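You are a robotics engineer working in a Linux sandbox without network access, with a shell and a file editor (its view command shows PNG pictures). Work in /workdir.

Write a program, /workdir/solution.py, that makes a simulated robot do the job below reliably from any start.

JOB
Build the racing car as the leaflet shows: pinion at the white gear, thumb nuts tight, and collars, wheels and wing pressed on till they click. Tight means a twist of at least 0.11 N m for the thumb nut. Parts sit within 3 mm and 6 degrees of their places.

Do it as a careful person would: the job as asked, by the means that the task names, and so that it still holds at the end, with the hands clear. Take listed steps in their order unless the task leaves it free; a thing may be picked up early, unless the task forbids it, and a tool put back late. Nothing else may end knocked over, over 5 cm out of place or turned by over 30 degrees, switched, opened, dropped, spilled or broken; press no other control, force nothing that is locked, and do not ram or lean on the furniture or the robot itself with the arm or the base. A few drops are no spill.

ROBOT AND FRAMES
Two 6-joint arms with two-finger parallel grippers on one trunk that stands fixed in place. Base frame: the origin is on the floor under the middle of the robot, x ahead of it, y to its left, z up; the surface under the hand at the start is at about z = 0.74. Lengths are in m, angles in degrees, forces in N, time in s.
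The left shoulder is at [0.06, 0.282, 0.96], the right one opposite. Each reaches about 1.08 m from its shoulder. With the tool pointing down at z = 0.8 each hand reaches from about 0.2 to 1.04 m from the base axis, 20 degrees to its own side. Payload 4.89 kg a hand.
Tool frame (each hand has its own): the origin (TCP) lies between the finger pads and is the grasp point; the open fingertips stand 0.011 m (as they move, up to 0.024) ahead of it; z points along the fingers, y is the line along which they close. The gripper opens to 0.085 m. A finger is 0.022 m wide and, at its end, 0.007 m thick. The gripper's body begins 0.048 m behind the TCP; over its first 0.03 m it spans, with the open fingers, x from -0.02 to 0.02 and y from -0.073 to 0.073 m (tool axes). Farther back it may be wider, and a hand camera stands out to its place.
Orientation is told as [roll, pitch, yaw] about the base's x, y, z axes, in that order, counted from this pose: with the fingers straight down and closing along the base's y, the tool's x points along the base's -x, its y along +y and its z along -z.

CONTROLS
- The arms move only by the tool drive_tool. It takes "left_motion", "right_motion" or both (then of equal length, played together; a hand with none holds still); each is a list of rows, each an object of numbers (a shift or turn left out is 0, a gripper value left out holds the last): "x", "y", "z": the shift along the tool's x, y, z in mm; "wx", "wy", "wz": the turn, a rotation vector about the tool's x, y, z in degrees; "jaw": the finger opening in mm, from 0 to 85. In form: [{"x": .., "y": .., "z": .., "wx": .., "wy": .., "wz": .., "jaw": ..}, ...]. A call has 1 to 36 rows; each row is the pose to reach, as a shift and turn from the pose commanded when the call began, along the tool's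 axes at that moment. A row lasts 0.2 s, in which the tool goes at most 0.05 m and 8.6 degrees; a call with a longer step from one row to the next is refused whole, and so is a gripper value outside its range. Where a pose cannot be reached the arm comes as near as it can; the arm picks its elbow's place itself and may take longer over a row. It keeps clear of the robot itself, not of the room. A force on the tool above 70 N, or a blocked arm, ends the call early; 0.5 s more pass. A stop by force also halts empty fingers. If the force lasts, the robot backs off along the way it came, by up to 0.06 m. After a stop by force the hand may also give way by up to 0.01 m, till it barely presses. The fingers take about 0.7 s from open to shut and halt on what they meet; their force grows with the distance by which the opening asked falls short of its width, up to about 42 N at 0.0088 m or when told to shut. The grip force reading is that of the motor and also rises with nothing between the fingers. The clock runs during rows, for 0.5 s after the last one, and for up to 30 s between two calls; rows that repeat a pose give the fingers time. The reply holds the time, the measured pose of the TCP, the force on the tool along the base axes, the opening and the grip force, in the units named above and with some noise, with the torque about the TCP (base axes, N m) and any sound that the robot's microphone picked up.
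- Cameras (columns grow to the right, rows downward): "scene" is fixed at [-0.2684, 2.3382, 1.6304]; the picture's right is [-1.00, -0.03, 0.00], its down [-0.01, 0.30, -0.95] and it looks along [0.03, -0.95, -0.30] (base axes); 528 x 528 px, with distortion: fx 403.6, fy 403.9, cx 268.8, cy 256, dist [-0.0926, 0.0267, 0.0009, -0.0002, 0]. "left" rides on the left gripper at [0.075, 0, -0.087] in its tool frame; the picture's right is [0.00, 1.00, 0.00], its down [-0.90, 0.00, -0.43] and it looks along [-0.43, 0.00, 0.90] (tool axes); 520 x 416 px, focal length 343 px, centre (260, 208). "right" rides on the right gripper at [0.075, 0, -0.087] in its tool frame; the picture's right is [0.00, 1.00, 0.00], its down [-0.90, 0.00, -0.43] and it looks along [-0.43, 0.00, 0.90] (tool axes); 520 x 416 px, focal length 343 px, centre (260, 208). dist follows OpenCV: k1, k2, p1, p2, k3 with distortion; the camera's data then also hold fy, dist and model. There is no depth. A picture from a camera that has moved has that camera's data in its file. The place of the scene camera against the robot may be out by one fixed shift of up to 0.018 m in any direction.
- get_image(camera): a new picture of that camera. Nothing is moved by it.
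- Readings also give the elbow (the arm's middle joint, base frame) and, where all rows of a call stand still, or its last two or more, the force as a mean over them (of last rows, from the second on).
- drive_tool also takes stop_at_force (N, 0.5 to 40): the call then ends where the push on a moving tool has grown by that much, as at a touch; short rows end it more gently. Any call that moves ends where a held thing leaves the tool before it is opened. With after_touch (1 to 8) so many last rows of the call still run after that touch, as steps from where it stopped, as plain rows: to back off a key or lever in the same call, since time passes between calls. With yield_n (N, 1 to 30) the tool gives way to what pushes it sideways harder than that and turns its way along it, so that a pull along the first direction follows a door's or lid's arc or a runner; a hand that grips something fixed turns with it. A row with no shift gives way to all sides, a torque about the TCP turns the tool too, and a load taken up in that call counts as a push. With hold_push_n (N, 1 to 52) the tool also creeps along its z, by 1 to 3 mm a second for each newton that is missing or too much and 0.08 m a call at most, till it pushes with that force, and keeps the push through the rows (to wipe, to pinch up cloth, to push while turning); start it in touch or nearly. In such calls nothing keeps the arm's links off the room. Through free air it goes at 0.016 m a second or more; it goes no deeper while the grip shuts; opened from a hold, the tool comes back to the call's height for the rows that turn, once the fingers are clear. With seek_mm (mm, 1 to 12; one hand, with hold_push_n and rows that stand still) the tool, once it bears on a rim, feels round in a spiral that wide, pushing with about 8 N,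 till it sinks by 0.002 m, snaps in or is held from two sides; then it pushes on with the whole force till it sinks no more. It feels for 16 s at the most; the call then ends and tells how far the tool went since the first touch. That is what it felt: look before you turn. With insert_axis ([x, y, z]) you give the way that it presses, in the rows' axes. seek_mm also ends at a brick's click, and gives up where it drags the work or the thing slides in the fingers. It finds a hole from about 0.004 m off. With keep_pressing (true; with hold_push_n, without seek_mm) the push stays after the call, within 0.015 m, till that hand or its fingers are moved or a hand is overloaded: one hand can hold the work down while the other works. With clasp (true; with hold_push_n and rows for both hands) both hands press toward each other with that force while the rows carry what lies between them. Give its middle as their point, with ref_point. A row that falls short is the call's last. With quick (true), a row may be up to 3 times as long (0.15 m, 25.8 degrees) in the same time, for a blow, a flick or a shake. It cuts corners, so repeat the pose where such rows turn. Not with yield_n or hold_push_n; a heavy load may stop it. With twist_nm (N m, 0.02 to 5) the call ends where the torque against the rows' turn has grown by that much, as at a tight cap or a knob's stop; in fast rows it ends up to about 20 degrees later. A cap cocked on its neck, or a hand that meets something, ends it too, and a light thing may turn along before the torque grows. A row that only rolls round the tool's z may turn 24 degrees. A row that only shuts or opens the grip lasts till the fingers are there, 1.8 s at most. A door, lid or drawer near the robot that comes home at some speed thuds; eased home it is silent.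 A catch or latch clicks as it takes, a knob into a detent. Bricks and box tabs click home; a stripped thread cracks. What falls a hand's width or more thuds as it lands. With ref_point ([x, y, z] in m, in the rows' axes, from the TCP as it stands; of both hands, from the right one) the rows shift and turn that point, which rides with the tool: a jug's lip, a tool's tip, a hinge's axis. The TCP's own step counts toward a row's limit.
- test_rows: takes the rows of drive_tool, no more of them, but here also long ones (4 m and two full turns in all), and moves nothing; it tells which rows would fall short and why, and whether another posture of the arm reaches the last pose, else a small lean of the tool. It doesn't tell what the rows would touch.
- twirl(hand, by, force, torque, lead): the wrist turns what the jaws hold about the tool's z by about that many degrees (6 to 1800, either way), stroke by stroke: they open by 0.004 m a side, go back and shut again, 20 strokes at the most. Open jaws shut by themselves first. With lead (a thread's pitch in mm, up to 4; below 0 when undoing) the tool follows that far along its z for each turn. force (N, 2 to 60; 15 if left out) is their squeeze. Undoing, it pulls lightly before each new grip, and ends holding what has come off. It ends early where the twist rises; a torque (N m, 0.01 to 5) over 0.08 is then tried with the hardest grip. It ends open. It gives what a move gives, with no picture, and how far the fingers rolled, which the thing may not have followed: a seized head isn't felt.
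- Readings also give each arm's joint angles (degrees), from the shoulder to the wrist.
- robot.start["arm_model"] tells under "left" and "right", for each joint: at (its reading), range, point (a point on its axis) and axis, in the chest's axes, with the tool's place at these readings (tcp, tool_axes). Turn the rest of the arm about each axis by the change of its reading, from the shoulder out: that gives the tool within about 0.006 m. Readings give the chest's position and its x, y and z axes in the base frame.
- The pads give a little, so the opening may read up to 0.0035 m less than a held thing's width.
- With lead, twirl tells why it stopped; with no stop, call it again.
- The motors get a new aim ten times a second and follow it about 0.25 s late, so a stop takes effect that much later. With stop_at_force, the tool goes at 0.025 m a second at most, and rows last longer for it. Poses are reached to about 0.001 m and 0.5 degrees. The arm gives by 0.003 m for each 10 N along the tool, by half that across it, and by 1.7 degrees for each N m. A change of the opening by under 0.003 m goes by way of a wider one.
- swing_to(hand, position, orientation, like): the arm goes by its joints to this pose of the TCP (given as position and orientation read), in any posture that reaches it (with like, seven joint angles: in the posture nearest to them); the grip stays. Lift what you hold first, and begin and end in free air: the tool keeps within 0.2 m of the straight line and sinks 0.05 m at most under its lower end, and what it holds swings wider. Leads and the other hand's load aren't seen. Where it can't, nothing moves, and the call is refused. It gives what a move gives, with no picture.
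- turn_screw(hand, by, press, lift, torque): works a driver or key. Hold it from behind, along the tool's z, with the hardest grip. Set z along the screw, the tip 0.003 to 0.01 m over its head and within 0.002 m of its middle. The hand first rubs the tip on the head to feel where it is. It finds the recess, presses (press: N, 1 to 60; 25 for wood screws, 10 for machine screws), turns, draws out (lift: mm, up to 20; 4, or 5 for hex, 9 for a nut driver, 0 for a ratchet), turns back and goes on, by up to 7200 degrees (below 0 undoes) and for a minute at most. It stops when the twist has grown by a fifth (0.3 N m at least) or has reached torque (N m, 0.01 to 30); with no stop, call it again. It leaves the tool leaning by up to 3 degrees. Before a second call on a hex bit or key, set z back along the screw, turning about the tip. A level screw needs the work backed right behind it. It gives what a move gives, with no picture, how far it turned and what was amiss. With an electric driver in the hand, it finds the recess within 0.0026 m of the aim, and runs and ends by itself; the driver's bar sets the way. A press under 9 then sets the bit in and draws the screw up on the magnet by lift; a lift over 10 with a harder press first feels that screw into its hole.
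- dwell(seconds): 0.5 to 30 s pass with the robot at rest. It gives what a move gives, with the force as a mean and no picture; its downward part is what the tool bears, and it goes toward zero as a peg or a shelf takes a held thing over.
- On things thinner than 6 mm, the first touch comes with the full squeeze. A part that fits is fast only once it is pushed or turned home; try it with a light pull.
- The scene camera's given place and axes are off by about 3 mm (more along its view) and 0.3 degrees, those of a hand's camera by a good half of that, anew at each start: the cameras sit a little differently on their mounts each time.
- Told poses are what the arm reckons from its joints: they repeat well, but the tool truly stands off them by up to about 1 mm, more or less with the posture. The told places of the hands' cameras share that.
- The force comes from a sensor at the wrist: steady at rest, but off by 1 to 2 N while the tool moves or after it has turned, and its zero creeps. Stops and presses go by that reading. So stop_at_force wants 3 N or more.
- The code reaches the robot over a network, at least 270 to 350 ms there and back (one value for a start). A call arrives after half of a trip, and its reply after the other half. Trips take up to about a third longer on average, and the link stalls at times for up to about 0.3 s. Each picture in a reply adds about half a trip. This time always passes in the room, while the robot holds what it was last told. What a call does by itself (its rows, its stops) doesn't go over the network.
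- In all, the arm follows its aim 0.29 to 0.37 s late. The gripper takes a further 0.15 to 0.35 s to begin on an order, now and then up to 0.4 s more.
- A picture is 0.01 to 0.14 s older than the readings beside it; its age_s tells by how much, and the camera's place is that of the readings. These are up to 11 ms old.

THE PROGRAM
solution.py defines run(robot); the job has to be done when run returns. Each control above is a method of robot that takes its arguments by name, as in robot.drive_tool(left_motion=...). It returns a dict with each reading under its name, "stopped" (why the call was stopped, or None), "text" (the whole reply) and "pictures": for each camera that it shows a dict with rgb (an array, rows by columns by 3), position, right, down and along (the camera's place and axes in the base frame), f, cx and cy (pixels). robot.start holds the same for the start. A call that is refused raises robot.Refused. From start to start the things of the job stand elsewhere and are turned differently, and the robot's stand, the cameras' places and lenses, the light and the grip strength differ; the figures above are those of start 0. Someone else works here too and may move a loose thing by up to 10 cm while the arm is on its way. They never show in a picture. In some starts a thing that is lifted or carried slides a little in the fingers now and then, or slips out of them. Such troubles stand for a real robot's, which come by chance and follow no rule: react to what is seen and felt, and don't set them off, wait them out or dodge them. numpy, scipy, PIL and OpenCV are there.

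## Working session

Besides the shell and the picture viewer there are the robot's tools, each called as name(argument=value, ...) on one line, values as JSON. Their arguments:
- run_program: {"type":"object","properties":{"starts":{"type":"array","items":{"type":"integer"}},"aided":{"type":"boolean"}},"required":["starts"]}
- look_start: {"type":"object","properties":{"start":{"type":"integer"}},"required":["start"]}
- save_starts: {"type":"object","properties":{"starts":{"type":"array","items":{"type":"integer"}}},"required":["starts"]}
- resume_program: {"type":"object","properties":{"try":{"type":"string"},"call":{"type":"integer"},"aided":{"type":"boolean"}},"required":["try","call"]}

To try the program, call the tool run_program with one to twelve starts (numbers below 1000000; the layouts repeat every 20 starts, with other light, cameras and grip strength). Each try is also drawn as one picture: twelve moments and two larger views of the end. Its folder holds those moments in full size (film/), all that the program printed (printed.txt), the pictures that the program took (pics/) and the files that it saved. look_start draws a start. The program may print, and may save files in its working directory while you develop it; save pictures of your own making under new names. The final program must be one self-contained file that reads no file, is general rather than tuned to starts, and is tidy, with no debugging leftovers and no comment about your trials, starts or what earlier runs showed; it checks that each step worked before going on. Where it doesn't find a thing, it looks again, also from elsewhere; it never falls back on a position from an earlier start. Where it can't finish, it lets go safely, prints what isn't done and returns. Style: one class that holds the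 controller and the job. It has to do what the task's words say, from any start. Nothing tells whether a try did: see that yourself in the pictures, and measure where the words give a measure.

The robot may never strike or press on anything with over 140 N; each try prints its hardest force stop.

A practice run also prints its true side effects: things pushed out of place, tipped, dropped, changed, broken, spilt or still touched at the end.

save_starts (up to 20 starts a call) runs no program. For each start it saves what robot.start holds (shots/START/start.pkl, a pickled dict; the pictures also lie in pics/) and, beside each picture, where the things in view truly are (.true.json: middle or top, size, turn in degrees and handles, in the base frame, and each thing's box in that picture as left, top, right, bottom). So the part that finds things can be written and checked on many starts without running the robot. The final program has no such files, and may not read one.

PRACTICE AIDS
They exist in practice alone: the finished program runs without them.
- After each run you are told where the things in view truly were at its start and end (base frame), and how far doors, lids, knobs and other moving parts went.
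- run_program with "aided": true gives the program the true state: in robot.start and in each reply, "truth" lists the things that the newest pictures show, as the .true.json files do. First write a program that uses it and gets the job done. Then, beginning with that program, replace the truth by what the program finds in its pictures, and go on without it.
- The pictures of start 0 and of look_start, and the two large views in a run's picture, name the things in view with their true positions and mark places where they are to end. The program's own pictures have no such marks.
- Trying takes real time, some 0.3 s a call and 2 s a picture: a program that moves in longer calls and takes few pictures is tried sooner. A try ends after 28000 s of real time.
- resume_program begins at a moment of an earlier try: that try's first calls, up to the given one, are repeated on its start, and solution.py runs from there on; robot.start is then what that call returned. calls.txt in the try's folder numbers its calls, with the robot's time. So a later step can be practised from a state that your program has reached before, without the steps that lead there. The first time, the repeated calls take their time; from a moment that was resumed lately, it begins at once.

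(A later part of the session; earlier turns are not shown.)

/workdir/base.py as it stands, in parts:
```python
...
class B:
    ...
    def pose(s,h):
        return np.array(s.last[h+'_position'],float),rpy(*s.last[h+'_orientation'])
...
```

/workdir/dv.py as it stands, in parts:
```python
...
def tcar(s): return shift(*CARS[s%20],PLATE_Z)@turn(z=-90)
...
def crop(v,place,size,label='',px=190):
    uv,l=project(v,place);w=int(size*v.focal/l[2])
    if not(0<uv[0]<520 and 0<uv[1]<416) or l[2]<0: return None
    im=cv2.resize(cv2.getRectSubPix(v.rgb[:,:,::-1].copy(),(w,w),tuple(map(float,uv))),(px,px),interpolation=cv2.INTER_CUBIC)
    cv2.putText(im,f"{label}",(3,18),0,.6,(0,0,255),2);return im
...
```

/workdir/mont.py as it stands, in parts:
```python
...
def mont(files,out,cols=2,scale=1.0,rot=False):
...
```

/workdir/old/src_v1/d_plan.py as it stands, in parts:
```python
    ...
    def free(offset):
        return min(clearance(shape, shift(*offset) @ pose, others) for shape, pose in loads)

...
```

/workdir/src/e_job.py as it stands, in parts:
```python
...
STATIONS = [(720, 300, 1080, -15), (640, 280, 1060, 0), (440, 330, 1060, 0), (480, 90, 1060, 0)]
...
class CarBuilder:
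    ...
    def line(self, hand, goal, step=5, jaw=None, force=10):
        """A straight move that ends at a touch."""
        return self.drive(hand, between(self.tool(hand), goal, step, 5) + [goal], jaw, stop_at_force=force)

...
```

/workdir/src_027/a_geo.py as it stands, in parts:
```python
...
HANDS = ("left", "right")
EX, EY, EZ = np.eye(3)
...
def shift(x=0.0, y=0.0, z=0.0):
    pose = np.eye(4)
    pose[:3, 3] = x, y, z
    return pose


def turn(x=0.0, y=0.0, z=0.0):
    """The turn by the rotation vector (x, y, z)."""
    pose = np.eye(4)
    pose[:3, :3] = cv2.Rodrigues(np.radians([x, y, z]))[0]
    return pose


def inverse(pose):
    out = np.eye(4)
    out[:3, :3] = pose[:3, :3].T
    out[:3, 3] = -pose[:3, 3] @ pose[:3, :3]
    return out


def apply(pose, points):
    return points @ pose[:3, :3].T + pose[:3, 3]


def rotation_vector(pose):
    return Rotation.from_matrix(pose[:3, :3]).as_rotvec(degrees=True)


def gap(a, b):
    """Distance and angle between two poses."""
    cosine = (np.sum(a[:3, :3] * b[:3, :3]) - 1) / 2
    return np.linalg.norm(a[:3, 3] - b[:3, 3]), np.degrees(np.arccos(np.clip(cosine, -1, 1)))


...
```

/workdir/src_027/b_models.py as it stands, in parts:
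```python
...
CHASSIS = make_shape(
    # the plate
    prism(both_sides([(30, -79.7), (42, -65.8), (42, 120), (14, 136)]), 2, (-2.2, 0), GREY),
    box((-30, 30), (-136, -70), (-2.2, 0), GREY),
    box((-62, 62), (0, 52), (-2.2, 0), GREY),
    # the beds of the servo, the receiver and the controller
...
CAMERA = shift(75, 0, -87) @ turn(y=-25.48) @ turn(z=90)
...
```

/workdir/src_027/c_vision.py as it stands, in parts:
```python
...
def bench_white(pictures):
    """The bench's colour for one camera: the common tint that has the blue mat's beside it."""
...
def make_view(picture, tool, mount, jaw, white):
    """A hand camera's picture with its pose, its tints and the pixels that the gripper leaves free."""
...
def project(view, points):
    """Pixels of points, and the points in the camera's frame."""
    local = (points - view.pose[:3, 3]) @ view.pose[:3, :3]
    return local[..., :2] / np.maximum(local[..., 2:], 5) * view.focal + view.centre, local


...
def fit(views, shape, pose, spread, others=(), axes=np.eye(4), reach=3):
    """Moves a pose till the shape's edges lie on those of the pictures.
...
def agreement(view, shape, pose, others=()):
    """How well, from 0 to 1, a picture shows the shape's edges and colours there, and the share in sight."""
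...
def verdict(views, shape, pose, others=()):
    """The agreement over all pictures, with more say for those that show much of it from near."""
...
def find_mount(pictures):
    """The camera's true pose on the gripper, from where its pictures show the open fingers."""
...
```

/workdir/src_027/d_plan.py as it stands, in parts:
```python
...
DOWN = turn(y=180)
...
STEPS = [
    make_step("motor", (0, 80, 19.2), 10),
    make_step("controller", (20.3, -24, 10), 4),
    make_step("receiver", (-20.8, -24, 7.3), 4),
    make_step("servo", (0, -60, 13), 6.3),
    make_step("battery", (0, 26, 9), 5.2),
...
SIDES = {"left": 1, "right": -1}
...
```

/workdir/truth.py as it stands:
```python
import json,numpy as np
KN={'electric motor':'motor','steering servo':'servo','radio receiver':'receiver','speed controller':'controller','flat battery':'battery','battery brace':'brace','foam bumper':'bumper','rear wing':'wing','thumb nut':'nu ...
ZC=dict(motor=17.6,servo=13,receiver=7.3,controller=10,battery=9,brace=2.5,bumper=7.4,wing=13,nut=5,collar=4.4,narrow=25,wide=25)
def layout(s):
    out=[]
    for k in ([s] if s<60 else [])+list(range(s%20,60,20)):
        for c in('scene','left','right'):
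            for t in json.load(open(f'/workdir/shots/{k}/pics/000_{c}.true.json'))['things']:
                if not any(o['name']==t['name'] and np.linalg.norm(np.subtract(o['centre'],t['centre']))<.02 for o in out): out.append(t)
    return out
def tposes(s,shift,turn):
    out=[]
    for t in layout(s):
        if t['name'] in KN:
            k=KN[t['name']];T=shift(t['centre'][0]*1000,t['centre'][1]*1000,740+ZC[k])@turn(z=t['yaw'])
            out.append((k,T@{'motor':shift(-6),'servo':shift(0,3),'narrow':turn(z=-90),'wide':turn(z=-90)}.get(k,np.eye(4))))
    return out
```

View /workdir/runs/027_start200/film.png

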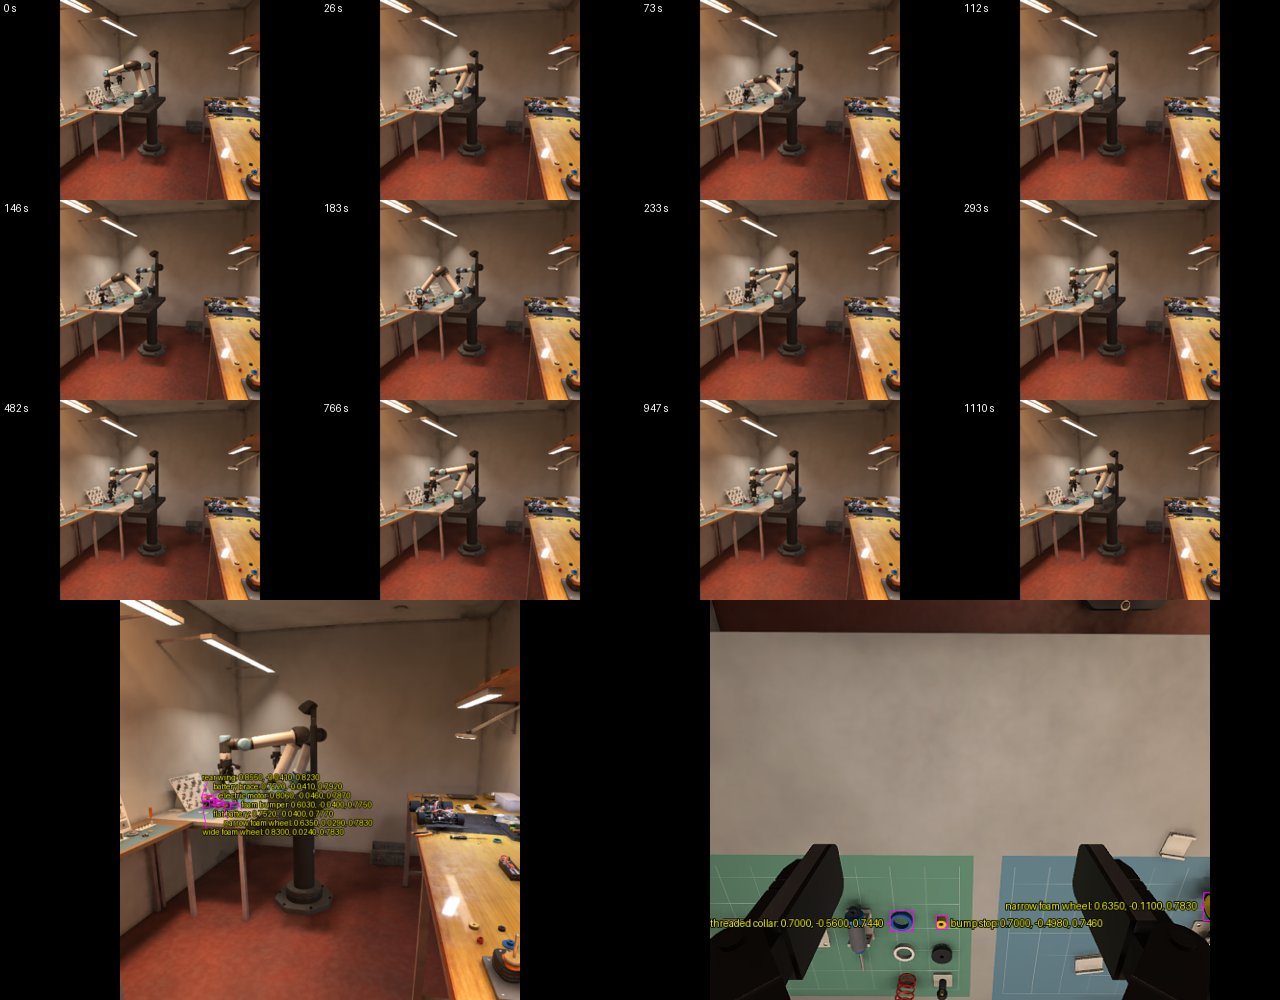

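```bash
cd /workdir; ls runs/027_start200 runs/027_start200/film; ls runs/027_start200/pics | tail -8; ls runs/027_start200/pics | wc -l; tail -25 runs/027_start200/calls.txt | cut -c1-260; cat mont.py
```

```text
runs/027_start200:
calls.txt
film
film.png
pics
printed.txt
solution.py

runs/027_start200/film:
00_0s.png
01_26s.png
02_73s.png
03_112s.png
04_146s.png
05_183s.png
06_233s.png
07_293s.png
08_482s.png
09_766s.png
10_947s.png
11_1110s.png
370_left.json
370_left.png
372_left.json
372_left.png
379_left.json
379_left.png
386_left.json
386_left.png
130
317 1054.9 s drive_tool
318 1059.8 s drive_tool
319 1061.3 s drive_tool
320 1062.9 s drive_tool
321 1065.4 s drive_tool
322 1067.5 s drive_tool
323 1069.0 s drive_tool
324 1069.3 s get_image
325 1075.9 s drive_tool
326 1076.2 s get_image
327 1078.8 s drive_tool
328 1080.3 s drive_tool
329 1083.4 s drive_tool
330 1085.3 s drive_tool
331 1087.4 s drive_tool
332 1091.4 s drive_tool
333 1091.7 s get_image
334 1093.8 s drive_tool
335 1095.3 s drive_tool
336 1099.9 s drive_tool
337 1101.6 s drive_tool
338 1103.7 s drive_tool
339 1105.2 s drive_tool
340 1105.5 s get_image
341 1110.2 s drive_tool
import cv2,sys,numpy as np
def mont(files,out,cols=2,scale=1.0,rot=False):
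    ims=[cv2.imread(f) if isinstance(f,str) else f for f in files]
    if rot: ims=[cv2.rotate(i,cv2.ROTATE_180) for i in ims]
    ims=[cv2.resize(i,None,fx=scale,fy=scale,interpolation=cv2.INTER_CUBIC if scale>1 else cv2.INTER_AREA) for i in ims]
    h=max(i.shape[0] for i in ims);w=max(i.shape[1] for i in ims)
    rows=(len(ims)+cols-1)//cols
    M=np.zeros((rows*h,cols*w,3),np.uint8)
    for k,i in enumerate(ims):
        M[(k//cols)*h:(k//cols)*h+i.shape[0],(k%cols)*w:(k%cols)*w+i.shape[1]]=i
    cv2.imwrite(out,M)
if __name__=='__main__':
    mont(sys.argv[5:],sys.argv[1],int(sys.argv[2]),float(sys.argv[3]),sys.argv[4]=='1')
```

```bash
cd /workdir; cat runs/027_start200/pics/386_left.json; cat > chk.py <<'EOF'
# end check of unaided runs from their saved pictures: fitted offsets of each part from its seat, and a montage
from dv import *
import json
def load(r):
    out=[]
    for f in sorted(glob.glob(r+'/pics/*.png')):
        h=f.split('_')[-1][:-4]
        if h=='scene': continue
        j=json.load(open(f[:-4]+'.json'));j['rgb']=cv2.imread(f)[:,:,::-1].copy()
        C=np.eye(4);C[:3,:3]=np.array([j['right'],j['down'],j['along']]).T;C[:3,3]=np.array(j['position'])*1000
        out.append((h,j,C@inverse(CAMERA)))
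    cams={h:(find_mount([j for g,j,_ in out if g==h][:4]),bench_white([j for g,j,_ in out if g==h][:4])) for h in HANDS}
    vs=[]
    for h,j,T in out:
        v=make_view(j,T,cams[h][0],50,cams[h][1]);v.rgb=j['rgb'];vs.append(v)
    return vs
tiles=[]
for r in sorted(glob.glob(f'runs/{sys.argv[1]}_*')):
    s=int(r.split('start')[1]);car=tcar(s);vs=load(r)[-15:]
    th=[(CHASSIS,car)]+[(st.kind.shape,car@st.seat) for st in STEPS]
    car=fit(vs,CHASSIS,car,(1.5,1.5,.7,.1,.1,.3),th[1:]);line=[]
    for i in (2,3,8,9,10):
        st=STEPS[i];oth=th[:i+1]+th[i+2:];seat=car@st.seat
        good=[v for v in vs if agreement(v,st.kind.shape,seat,oth)[1]>.4]
        P=fit(good,st.kind.shape,seat,(3,3,3,4,4,4 if i<9 else 0),oth,reach=4);d,a=gap(P,seat)
        line.append(f'{st.kind.name} {d:.1f}mm {a:.1f}deg s{verdict(good,st.kind.shape,P,oth):.2f} n{len(good)}')
    print(s,' | '.join(line))
    place=apply(car,np.array([0,-75,10.]))
    def q(v): return sum(agreement(v,STEPS[i].kind.shape,car@STEPS[i].seat,th[:i+1]+th[i+2:])[1] for i in (2,3,8,9,10))*200/(200+np.linalg.norm(v.pose[:3,3]-place))
    tiles.append(crop(max(vs,key=q),place,190,str(s),380))
mont([t for t in tiles if t is not None],'o.png',4)
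EOF
python chk.py 027
```

```text
{"position": [0.814, 0.0378, 0.9923], "right": [0.9694, -0.0068, 0.2455], "down": [-0.1137, -0.8984, 0.4242], "along": [0.2176, -0.4391, -0.8717], "f": 343.3, "cx": 260.0, "cy": 208.0, "age_s": 0.053}200 receiver 0.4mm 0.4deg s0.29 n3 | servo 1.0mm 1.0deg s0.40 n3 | bumper 1.7mm 2.1deg s0.61 n2 | collar 2.0mm 0.0deg s0.27 n3 | collar 2.0mm 0.2deg s0.42 n3
201 receiver 0.4mm 2.8deg s0.29 n4 | servo 1.2mm 3.3deg s0.40 n3 | bumper 1.2mm 1.7deg s0.67 n2 | collar 3.8mm 0.7deg s0.47 n3 | collar 2.3mm 2.4deg s0.31 n3
202 receiver 0.4mm 2.1deg s0.48 n4 | servo 0.7mm 0.7deg s0.24 n3 | bumper 1.0mm 0.6deg s0.42 n4 | collar 2.5mm 1.5deg s0.21 n3 | collar 1.1mm 0.2deg s0.53 n4
203 receiver 0.7mm 1.3deg s0.28 n3 | servo 0.9mm 4.0deg s0.37 n3 | bumper 1.3mm 6.0deg s0.63 n2 | collar 1.0mm 3.7deg s0.29 n2 | collar 0.6mm 4.6deg s0.23 n3
204 receiver 1.0mm 0.9deg s0.35 n3 | servo 0.8mm 5.8deg s0.50 n2 | bumper 1.1mm 1.2deg s0.78 n2 | collar 1.5mm 1.6deg s0.51 n3 | collar 0.5mm 7.9deg s0.54 n3
205 receiver 2.1mm 2.3deg s0.26 n3 | servo 0.7mm 1.3deg s0.37 n4 | bumper 0.8mm 1.9deg s0.45 n3 | collar 1.2mm 1.5deg s0.44 n4 | collar 1.3mm 4.4deg s0.41 n3
206 receiver 0.5mm 3.7deg s0.58 n2 | servo 0.7mm 3.9deg s0.29 n2 | bumper 1.4mm 1.2deg s0.73 n1 | collar 0.0mm 0.0deg s0.00 n0 | collar 0.9mm 1.2deg s0.37 n2
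207 receiver 0.9mm 1.6deg s0.34 n5 | servo 0.5mm 2.6deg s0.25 n4 | bumper 2.4mm 1.4deg s0.64 n2 | collar 0.8mm 1.0deg s0.27 n4 | collar 1.3mm 0.6deg s0.46 n2
208 receiver 1.3mm 1.0deg s0.46 n3 | servo 2.4mm 3.1deg s0.43 n2 | bumper 1.2mm 0.2deg s0.64 n3 | collar 1.2mm 0.5deg s0.45 n4 | collar 1.3mm 0.3deg s0.41 n4
209 receiver 0.7mm 0.6deg s0.25 n3 | servo 2.1mm 3.6deg s0.37 n2 | bumper 1.7mm 5.9deg s0.78 n2 | collar 2.8mm 0.6deg s0.47 n3 | collar 1.9mm 4.4deg s0.48 n3
```

View /workdir/o.png

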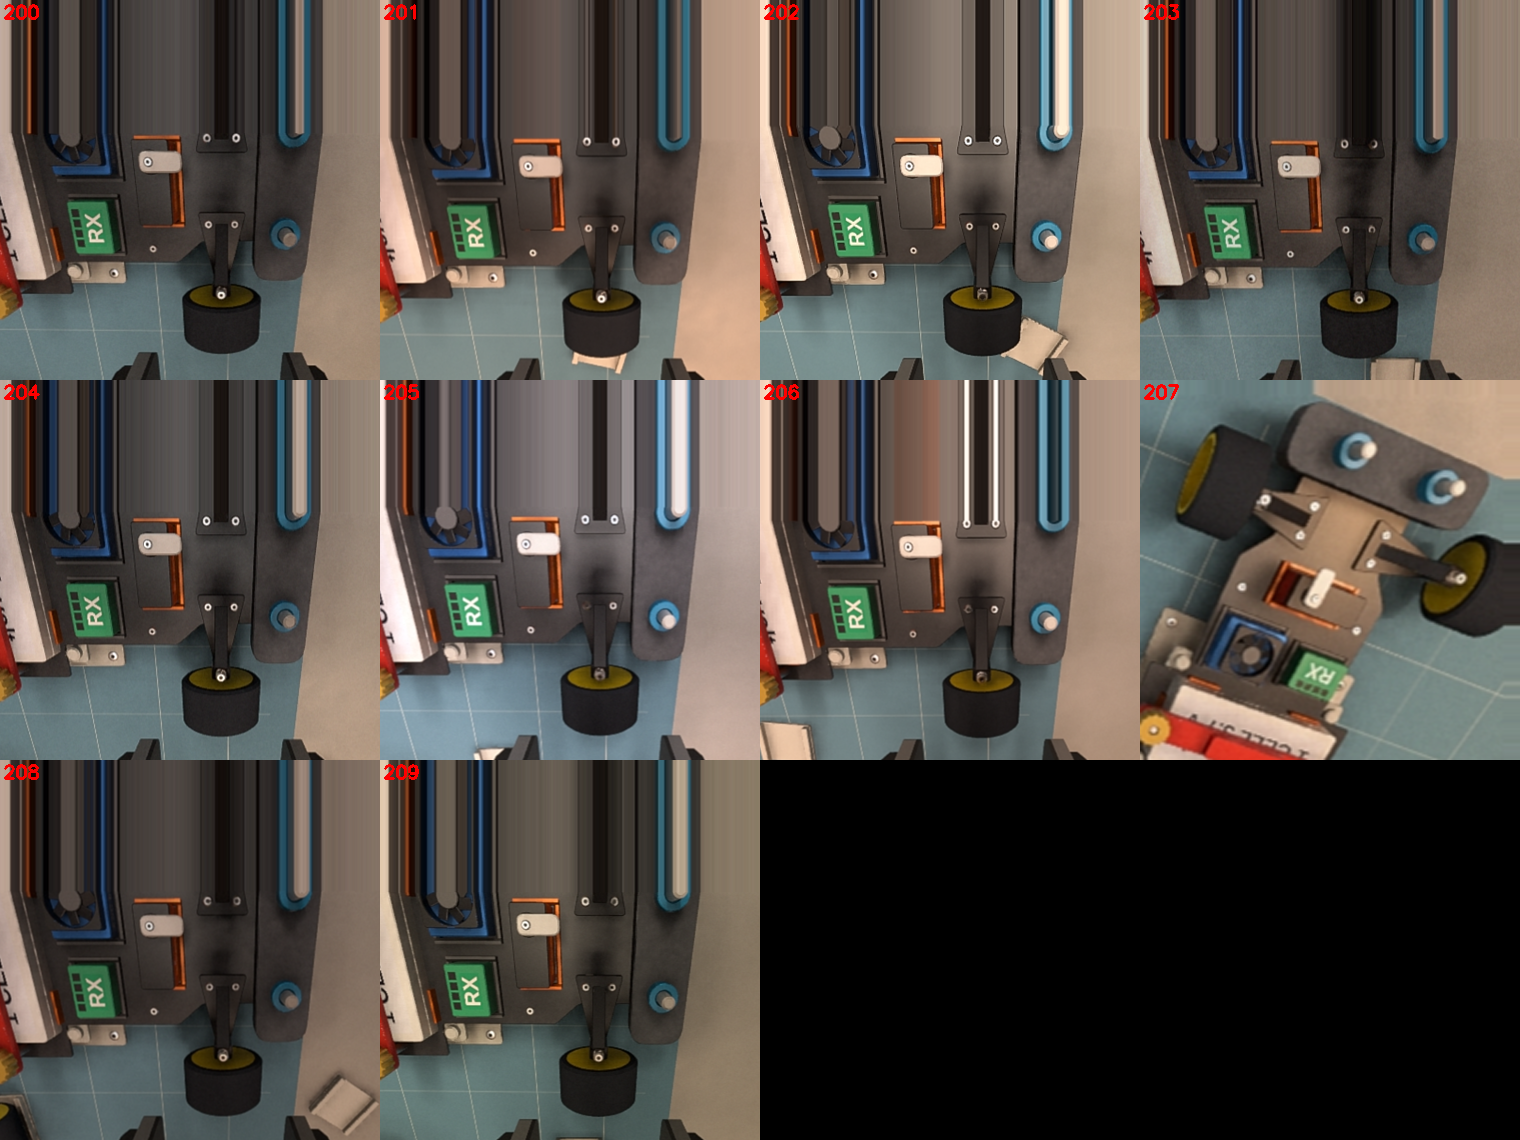

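```bash
cd /workdir; python - <<'EOF'
from dv import *
for r in sorted(glob.glob('runs/023_*'))[:5]:
    d=pickle.load(open(sorted(glob.glob(r+'/v*.pkl'))[20],'rb'));j=d['pic']
    C=np.eye(4);C[:3,:3]=np.array([j['right'],j['down'],j['along']]).T;C[:3,3]=np.array(j['position'])*1000
    M=inverse(d['tool'])@C;print(M[:3,3],rotation_vector(inverse(CAMERA)@M),d['cameras'][d['hand']][0][:3,3],j['f'],j['age_s'])
EOF
ls v pics old | head -60; ls runs | sed 's/_start.*//' | uniq -c | head -8
```

```text
[ 74.01  -0.35 -88.44] [ 0.   -0.02 -0.01] [ 76.91  -2.17 -90.18] 343.3 0.055
[ 75.06   0.53 -88.33] [-0.11 -0.03  0.  ] [ 73.7    0.51 -85.52] 343.3 0.048
[ 74.97  -0.97 -88.07] [-0.16  0.05  0.18] [ 75.65  -0.42 -88.29] 343.3 0.103
[ 75.47  -0.51 -87.53] [-0.04  0.02 -0.03] [ 75.89   0.74 -90.59] 343.3 0.029
[ 74.23  -0.13 -87.37] [ 0.04 -0.12 -0.07] [ 74.49  -0.59 -87.76] 343.3 0.035
old:
a_geo.py
b_models.py
src_v1

pics:

v:
a.png
b.png
c.png
d.png
      1 002
      1 003
      1 004
     10 007
     10 008
      1 009
      4 010
      1 011
```

```bash
cd /workdir; cat > chk.py <<'EOF'
# end check of unaided runs from their saved pictures: fitted offsets of each part from its seat, and a montage
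from dv import *
import json
def load(r):
    out=[]
    for f in sorted(glob.glob(r+'/pics/*.png')):
        h=f.split('_')[-1][:-4]
        if h=='scene': continue
        j=json.load(open(f[:-4]+'.json'));j['rgb']=cv2.imread(f)[:,:,::-1].copy()
        C=np.eye(4);C[:3,:3]=np.array([j['right'],j['down'],j['along']]).T;C[:3,3]=np.array(j['position'])*1000
        out.append((h,j,C))
    cams={}
    for h in HANDS:
        mine=[(j,C) for g,j,C in out if g==h];sv=[]
        for x,y,z,p in STATIONS:
            T=shift(x,y*SIDES[h],z)@turn(y=p)@DOWN
            j,C=min(mine[:6],key=lambda m:gap(m[1],T@CAMERA)[0]);sv.append((j,inverse(T)@C))
        told=CAMERA.copy();told[:3,3]=np.mean([m[:3,3] for _,m in sv],0)
        cams[h]=find_mount([j for j,_ in sv]),bench_white([j for j,_ in sv]),told
    vs=[]
    for h,j,C in out:
        v=make_view(j,C@inverse(cams[h][2]),cams[h][0],50,cams[h][1]);v.rgb=j['rgb'];v.free[255:,120:400]=0;vs.append(v)
    return vs
if __name__=='__main__':
  tiles=[]
  for r in sorted(glob.glob(f'runs/{sys.argv[1]}_*')):
    s=int(r.split('start')[1]);car=tcar(s);vs=[]
    th=[(CHASSIS,car)]+[(st.kind.shape,car@st.seat) for st in STEPS]
    for v in load(r)[-20:]:
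        c=fit([v],CHASSIS,car,(1,1,1,.1,.1,.1),th[1:]);a,sh=agreement(v,CHASSIS,c,th[1:])
        if sh>.05: v.pose=car@inverse(c)@v.pose;vs.append(v)
    line=[]
    for i in (2,3,8,9,10):
        st=STEPS[i];oth=th[:i+1]+th[i+2:];seat=car@st.seat
        good=[v for v in vs if (a:=agreement(v,st.kind.shape,seat,oth))[1]>.4 and a[0]>.12]
        P=fit(good,st.kind.shape,seat,(3,3,3,3,3,4 if i<9 else 0),oth,reach=3);d,a=gap(P,seat)
        line.append(f'{st.kind.name} {d:.1f}mm {a:.1f}deg s{verdict(good,st.kind.shape,P,oth):.2f} n{len(good)}')
    print(s,' | '.join(line))
    place=apply(car,np.array([0,-105,15.]))
    def q(v): return np.prod([np.prod(agreement(v,STEPS[i].kind.shape,car@STEPS[i].seat,th[:i+1]+th[i+2:])) for i in (9,10)])*np.exp(-np.linalg.norm(project(v,place)[0]-(260,170))/300)
    tiles.append(crop(max(vs,key=q),place,120,str(s),300))
  mont([t for t in tiles if t is not None],'o.png',5)
EOF
python chk.py 027; ls runs/002* runs/003* runs/004* runs/009* | head -90 | tr '\n' ' '
```

```text
200 receiver 0.8mm 1.6deg s0.50 n7 | servo 0.3mm 1.1deg s0.44 n4 | bumper 0.6mm 0.7deg s0.55 n6 | collar 0.2mm 1.0deg s0.57 n2 | collar 2.1mm 0.2deg s0.64 n2
201 receiver 0.4mm 1.0deg s0.28 n5 | servo 1.2mm 1.7deg s0.44 n2 | bumper 0.7mm 1.1deg s0.56 n5 | collar 0.2mm 0.6deg s0.36 n4 | collar 0.1mm 1.5deg s0.35 n3
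202 receiver 0.5mm 1.0deg s0.50 n6 | servo 0.9mm 0.9deg s0.30 n4 | bumper 1.4mm 1.3deg s0.51 n8 | collar 0.4mm 0.7deg s0.45 n5 | collar 1.1mm 0.4deg s0.44 n4
203 receiver 0.8mm 1.4deg s0.31 n4 | servo 0.4mm 1.3deg s0.35 n1 | bumper 1.6mm 0.3deg s0.44 n3 | collar 1.3mm 1.8deg s0.49 n1 | collar 0.4mm 1.2deg s0.34 n3
204 receiver 0.7mm 1.3deg s0.43 n4 | servo 0.6mm 1.9deg s0.44 n2 | bumper 0.6mm 1.0deg s0.44 n5 | collar 0.3mm 0.8deg s0.28 n4 | collar 2.6mm 0.4deg s0.43 n4
205 receiver 1.3mm 0.4deg s0.50 n4 | servo 2.6mm 0.8deg s0.39 n2 | bumper 0.9mm 0.8deg s0.56 n7 | collar 0.8mm 0.5deg s0.38 n4 | collar 0.4mm 0.5deg s0.46 n4
206 receiver 2.2mm 3.6deg s0.40 n3 | servo 0.4mm 0.7deg s0.41 n3 | bumper 0.7mm 0.6deg s0.66 n5 | collar 0.7mm 0.9deg s0.59 n4 | collar 0.5mm 0.8deg s0.46 n4
207 receiver 0.8mm 1.4deg s0.49 n8 | servo 0.3mm 1.1deg s0.35 n6 | bumper 1.2mm 1.1deg s0.48 n5 | collar 1.0mm 0.4deg s0.39 n5 | collar 0.7mm 0.9deg s0.39 n5
208 receiver 0.7mm 1.1deg s0.53 n6 | servo 0.5mm 1.2deg s0.44 n4 | bumper 0.5mm 0.8deg s0.54 n7 | collar 0.4mm 0.8deg s0.49 n4 | collar 0.2mm 1.1deg s0.54 n2
209 receiver 0.9mm 1.5deg s0.27 n3 | servo 0.5mm 1.7deg s0.31 n3 | bumper 0.7mm 1.1deg s0.53 n6 | collar 0.2mm 1.3deg s0.48 n5 | collar 0.2mm 0.9deg s0.34 n2
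runs/002_start0: calls.txt film film.png p_leaf.pkl p_leaf0.pkl p_leaf1.pkl p_leaf2.pkl p_leaf3.pkl p_leaf4.pkl p_leaf5.pkl p_obl0.pkl p_obl1.pkl p_obl2.pkl p_side0.pkl p_side1.pkl p_top.pkl p_top0.pkl p_top1.pkl p_top2.pkl pics printed.txt solution.py  runs/003_start0: calls.txt film film.png p_battery0.pkl p_battery1.pkl p_battery2.pkl p_brace0.pkl p_brace1.pkl p_brace2.pkl p_bumper0.pkl p_bumper1.pkl p_bumper2.pkl p_c_back.pkl p_c_obl0.pkl p_c_obl1.pkl p_c_obl2.pkl p_c_sideL0.pkl p_c_sideL1.pkl p_c_sideL2.pkl p_c_sideR0.pkl p_c_sideR1.pkl p_c_sideR2.pkl p_c_top.pkl p_c_top0.pkl p_c_top1.pkl p_c_topR0.pkl p_c_topR1.pkl p_c_topR2.pkl p_collar0.pkl p_collar1.pkl p_collar2.pkl p_controller0.pkl p_controller1.pkl p_controller2.pkl p_leaf0.pkl p_leaf1.pkl p_leaf2.pkl p_leaf3.pkl p_leaf4.pkl p_motor0.pkl p_motor1.pkl p_motor2.pkl p_narrow0.pkl p_narrow1.pkl p_narrow2.pkl p_nut0.pkl p_nut1.pkl p_nut2.pkl p_receiver0.pkl p_receiver1.pkl p_receiver2.pkl p_servo0.pkl p_servo1.pkl p_servo2.pkl p_wide0.pkl p_wide1.pkl p_wide2.pkl p_wing0.pkl p_wing1.pkl p_wing2.pkl pics printed.txt solution.py  runs/004_start0: 
```

View /workdir/o.png

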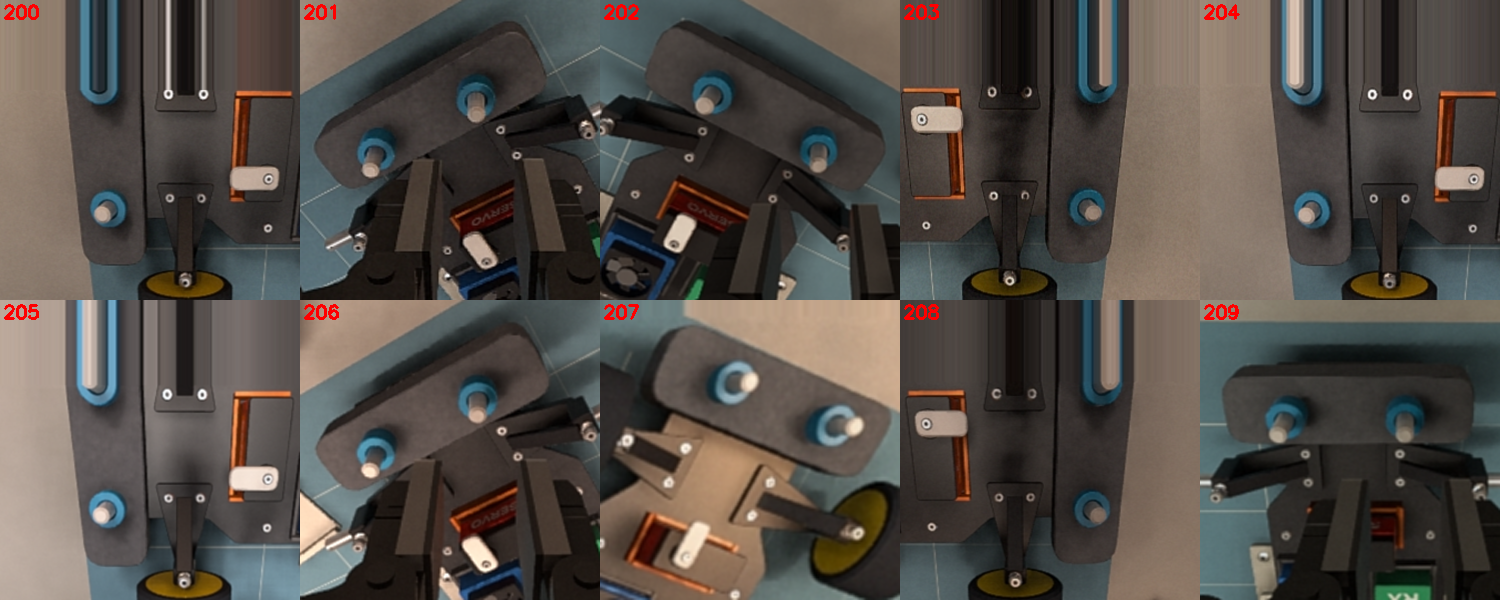

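```bash
cd /workdir; python - <<'EOF'
from dv import *
ims=[]
for f in sorted(glob.glob('runs/003_start0/p_leaf*.pkl')):
    d=pickle.load(open(f,'rb'));p=d.get('pic',d);ims.append(p['rgb'][:,:,::-1].copy())
mont(ims,'o.png',3,1.3)
EOF
```

```text
(no output)
```

View /workdir/o.png

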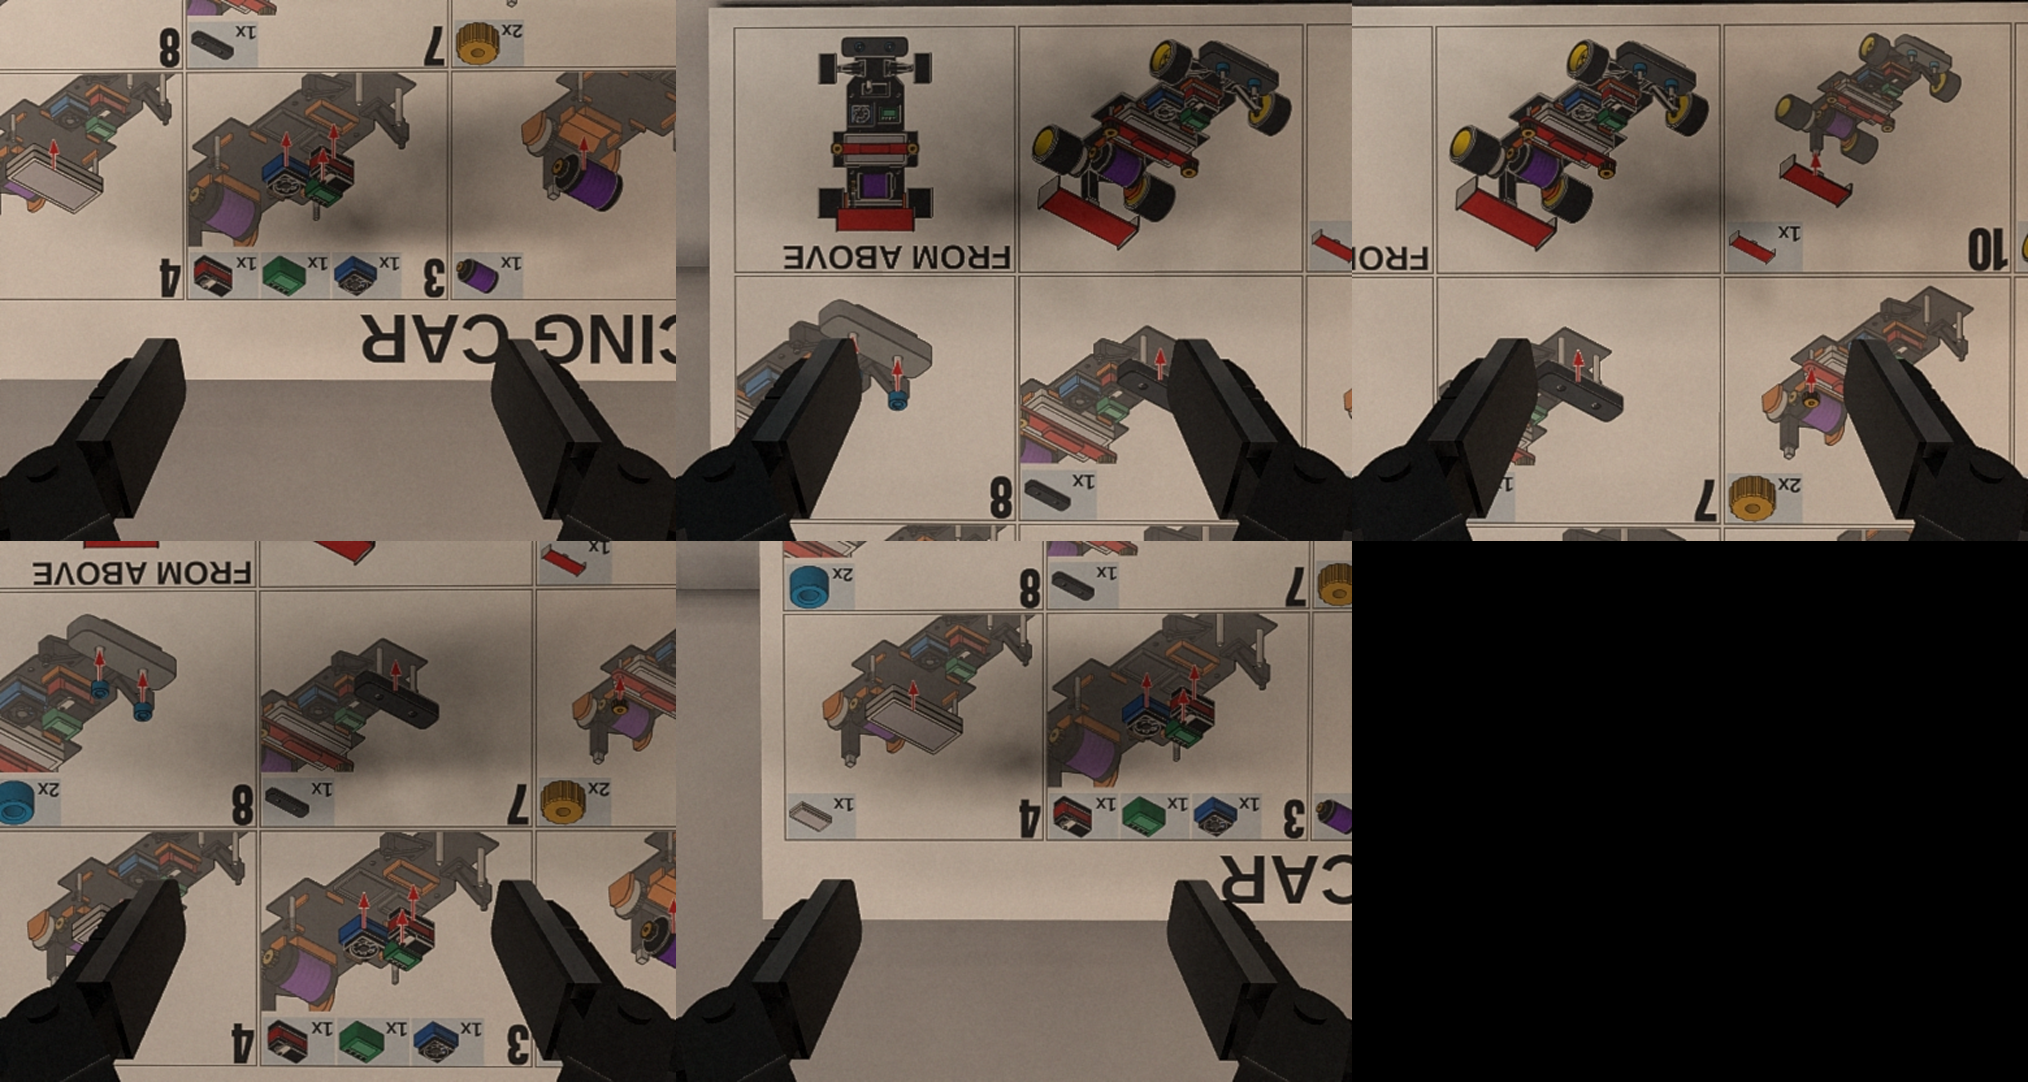

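```bash
cd /workdir; cat > seq.py <<'EOF'
from chk import *
for r in sorted(glob.glob(f'runs/{sys.argv[1]}_*')):
    s=int(r.split('start')[1]);car=tcar(s)
    calls=[l.split()[-1] for l in open(r+'/calls.txt') if l[0].isdigit()]
    gaps=[];n=0
    for c in calls:
        if c=='get_image': gaps.append(n);n=0
        else: n+=1
    fs=[f for f in sorted(glob.glob(r+'/pics/*.json')) if 'scene' not in f][-len(gaps):];out=[]
    for k,(f,g) in enumerate(zip(fs,gaps)):
        if k<8: continue
        j=json.load(open(f));C=np.eye(4);C[:3,:3]=np.array([j['right'],j['down'],j['along']]).T;C[:3,3]=np.array(j['position'])*1000
        T=inverse(car)@C@inverse(CAMERA);p=T[:3,3]
        def off(st):
            d=st.seat[:3,3]-p;return min(np.linalg.norm(np.cross(d,T[:3,2])),np.linalg.norm(np.cross(d-st.way*(st.entry+8)+10*EZ,T[:3,2])))
        oncar=abs(p[0])<115 and abs(p[1])<160 and min(map(off,STEPS))<36
        st=min(STEPS,key=off)
        out.append(f"{k}:{st.kind.name[:4].upper() if oncar else '-'}{g}")
    print(s,len(calls),' '.join(out))
EOF
python seq.py 027
```

```text
200 341 8:-2 9:MOTO6 10:MOTO6 11:-2 12:CONT6 13:CONT6 14:-2 15:RECE6 16:RECE7 17:-1 18:SERV6 19:SERV6 20:-2 21:NUT6 22:NUT6 23:-1 24:BATT6 25:BRAC6 26:-1 27:NUT6 28:NUT20 29:-1 30:-8 31:-1 32:-1 33:-1 34:-1 35:-1 36:NUT6 37:NUT18 38:-2 39:BUMP6 40:BUMP7 41:-1 42:COLL6 43:COLL6 44:-2 45:COLL6 46:COLL6 47:-1 48:NARR6 49:NARR9 50:-1 51:NARR6 52:NARR9 53:-1 54:WIDE6 55:WIDE11 56:-2 57:WIDE6 58:WIDE8 59:-1 60:WING6 61:WING6
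201 322 8:-2 9:MOTO6 10:MOTO6 11:-1 12:CONT6 13:CONT6 14:-2 15:RECE6 16:RECE6 17:-1 18:SERV6 19:SERV6 20:-2 21:NUT7 22:NUT6 23:-1 24:BATT6 25:BATT6 26:-1 27:NUT6 28:NUT20 29:-1 30:NUT6 31:NUT21 32:-2 33:BUMP6 34:BUMP6 35:-2 36:COLL6 37:COLL6 38:-2 39:COLL6 40:COLL6 41:NARR2 42:NARR6 43:NARR9 44:-1 45:-1 46:NARR6 47:NARR9 48:-1 49:WIDE6 50:WIDE7 51:-2 52:WIDE6 53:WIDE7 54:-1 55:WING6 56:WING6
202 340 8:-2 9:-1 10:SERV2 11:MOTO1 12:-2 13:-1 14:-12 15:MOTO6 16:MOTO6 17:-2 18:CONT6 19:CONT6 20:-2 21:RECE6 22:RECE6 23:-1 24:SERV6 25:SERV6 26:-2 27:NUT6 28:NUT6 29:-1 30:BRAC6 31:BRAC6 32:-1 33:NUT6 34:NUT18 35:-1 36:NUT6 37:NUT16 38:-2 39:BUMP6 40:BUMP6 41:-1 42:COLL6 43:COLL6 44:-2 45:COLL6 46:COLL7 47:-1 48:NARR6 49:NARR8 50:-2 51:NARR6 52:NARR9 53:-2 54:WIDE6 55:WIDE8 56:-2 57:WIDE6 58:WIDE8 59:-1 60:WING6 61:WING6
203 329 8:-2 9:MOTO6 10:MOTO6 11:-2 12:CONT6 13:CONT6 14:-2 15:RECE6 16:RECE6 17:-1 18:SERV6 19:SERV6 20:-2 21:NUT6 22:NUT6 23:-1 24:BATT6 25:BRAC7 26:-1 27:NUT6 28:NUT18 29:-1 30:NUT6 31:NUT14 32:-2 33:BUMP6 34:BUMP6 35:-2 36:COLL6 37:COLL6 38:-2 39:COLL6 40:COLL7 41:-2 42:NARR6 43:NARR9 44:-1 45:NARR6 46:NARR9 47:-1 48:-1 49:WIDE6 50:WIDE7 51:-2 52:WIDE6 53:WIDE11 54:-1 55:WING6 56:WING10 57:WING5
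204 327 8:WIDE2 9:MOTO6 10:MOTO6 11:-1 12:CONT6 13:CONT6 14:NARR1 15:RECE6 16:RECE6 17:-1 18:SERV6 19:SERV6 20:-1 21:NUT6 22:NUT6 23:-1 24:BATT6 25:BRAC6 26:-1 27:NUT6 28:NUT16 29:-1 30:-12 31:NUT6 32:NUT14 33:-2 34:BUMP6 35:BUMP6 36:-1 37:COLL6 38:COLL8 39:-2 40:COLL6 41:COLL6 42:-1 43:-1 44:NARR6 45:NARR9 46:-1 47:NARR6 48:NARR9 49:-1 50:WIDE6 51:WIDE10 52:-2 53:WIDE6 54:WIDE9 55:-1 56:WING6 57:WING7
205 337 8:-2 9:MOTO6 10:MOTO6 11:-2 12:CONT6 13:CONT6 14:-2 15:-8 16:-1 17:-1 18:-1 19:-1 20:-1 21:RECE6 22:RECE6 23:-1 24:SERV6 25:SERV6 26:-2 27:NUT6 28:NUT6 29:-1 30:BRAC6 31:BATT6 32:-1 33:NUT6 34:NUT21 35:-1 36:NUT6 37:NUT14 38:-2 39:BUMP6 40:BUMP6 41:-2 42:COLL6 43:COLL6 44:-2 45:COLL6 46:COLL6 47:-2 48:NARR6 49:NARR8 50:-2 51:NARR6 52:NARR9 53:-2 54:WIDE6 55:WIDE8 56:-2 57:WIDE6 58:WIDE9 59:-1 60:WING6 61:WING6
206 400 8:-2 9:MOTO6 10:MOTO6 11:-2 12:NARR2 13:NARR12 14:NARR2 15:-13 16:CONT6 17:CONT7 18:-1 19:RECE6 20:RECE7 21:-1 22:SERV6 23:SERV6 24:-1 25:NUT6 26:NUT6 27:-2 28:BATT6 29:BATT6 30:-1 31:-12 32:NUT6 33:NUT16 34:-1 35:-13 36:NUT6 37:NUT17 38:-1 39:BUMP6 40:BUMP8 41:-1 42:COLL6 43:COLL6 44:-1 45:COLL6 46:COLL7 47:-1 48:NARR6 49:NARR9 50:-1 51:-1 52:NARR6 53:NARR9 54:-1 55:WIDE6 56:WIDE8 57:-1 58:WIDE6 59:WIDE10 60:-1 61:WING6 62:WING11 63:WING10 64:WING6
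207 366 8:-2 9:MOTO6 10:MOTO6 11:-2 12:CONT6 13:CONT6 14:-2 15:RECE6 16:RECE6 17:-1 18:SERV6 19:-7 20:SERV6 21:SERV6 22:-2 23:NUT6 24:NUT5 25:NUT5 26:-1 27:BATT6 28:BRAC6 29:-1 30:NUT6 31:NUT20 32:-1 33:NUT6 34:NUT18 35:-2 36:BUMP6 37:BUMP6 38:-1 39:COLL6 40:COLL7 41:-2 42:COLL6 43:COLL7 44:-1 45:NARR6 46:NARR7 47:-2 48:NARR6 49:NARR10 50:-2 51:-10 52:BATT2 53:-2 54:MOTO2 55:WIDE2 56:WIDE1 57:WIDE6 58:WIDE7 59:-2 60:-1 61:WIDE6 62:WIDE7 63:-1 64:WING6 65:WING7
208 321 8:-2 9:MOTO6 10:MOTO6 11:-2 12:-12 13:CONT6 14:CONT6 15:-2 16:RECE6 17:RECE6 18:-1 19:SERV6 20:SERV6 21:-2 22:NUT6 23:NUT6 24:-1 25:BRAC6 26:BATT6 27:-1 28:NUT6 29:NUT12 30:-1 31:NUT6 32:NUT16 33:-1 34:BUMP6 35:BUMP7 36:-1 37:COLL6 38:COLL6 39:-2 40:COLL6 41:COLL6 42:NARR2 43:NARR6 44:NARR8 45:-1 46:NARR6 47:NARR9 48:WIDE1 49:WIDE6 50:WIDE8 51:-2 52:WIDE6 53:WIDE8 54:-1 55:WING6 56:WING7
209 315 8:-2 9:MOTO6 10:MOTO6 11:-1 12:CONT6 13:CONT6 14:-2 15:RECE6 16:RECE6 17:-2 18:SERV6 19:SERV6 20:-1 21:NUT6 22:NUT6 23:-1 24:BATT6 25:BATT6 26:-1 27:NUT6 28:NUT16 29:-1 30:NUT6 31:NUT16 32:-2 33:BUMP6 34:BUMP6 35:-2 36:COLL6 37:COLL6 38:-2 39:COLL6 40:COLL6 41:-2 42:NARR6 43:NARR8 44:-1 45:NARR6 46:NARR9 47:-1 48:WIDE6 49:WIDE10 50:-1 51:WIDE6 52:WIDE10 53:-2 54:WING6 55:WING6
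```

```bash
cd /workdir; cat > shw.py <<'EOF'
import sys,glob,cv2
from mont import mont
ims=[]
for a in sys.argv[2:]:
    s,ks=a.split(':');r=f'runs/{sys.argv[1]}_start{s}'
    n=sum('get_image' in l for l in open(r+'/calls.txt'))
    fs=[f for f in sorted(glob.glob(r+'/pics/*.png')) if 'scene' not in f][-n:]
    for k in ks.split(','):
        im=cv2.imread(fs[int(k)]);cv2.putText(im,f'{s}:{k}',(5,30),0,1,(0,0,255),2);ims.append(im)
mont(ims,'o.png',4,.75)
EOF
python shw.py 027 200:29,30,34,35 202:8,9,13,14 205:14,15,19,20 207:50,51,55,56 207:18,19,23,24
```

```text
(no output)
```

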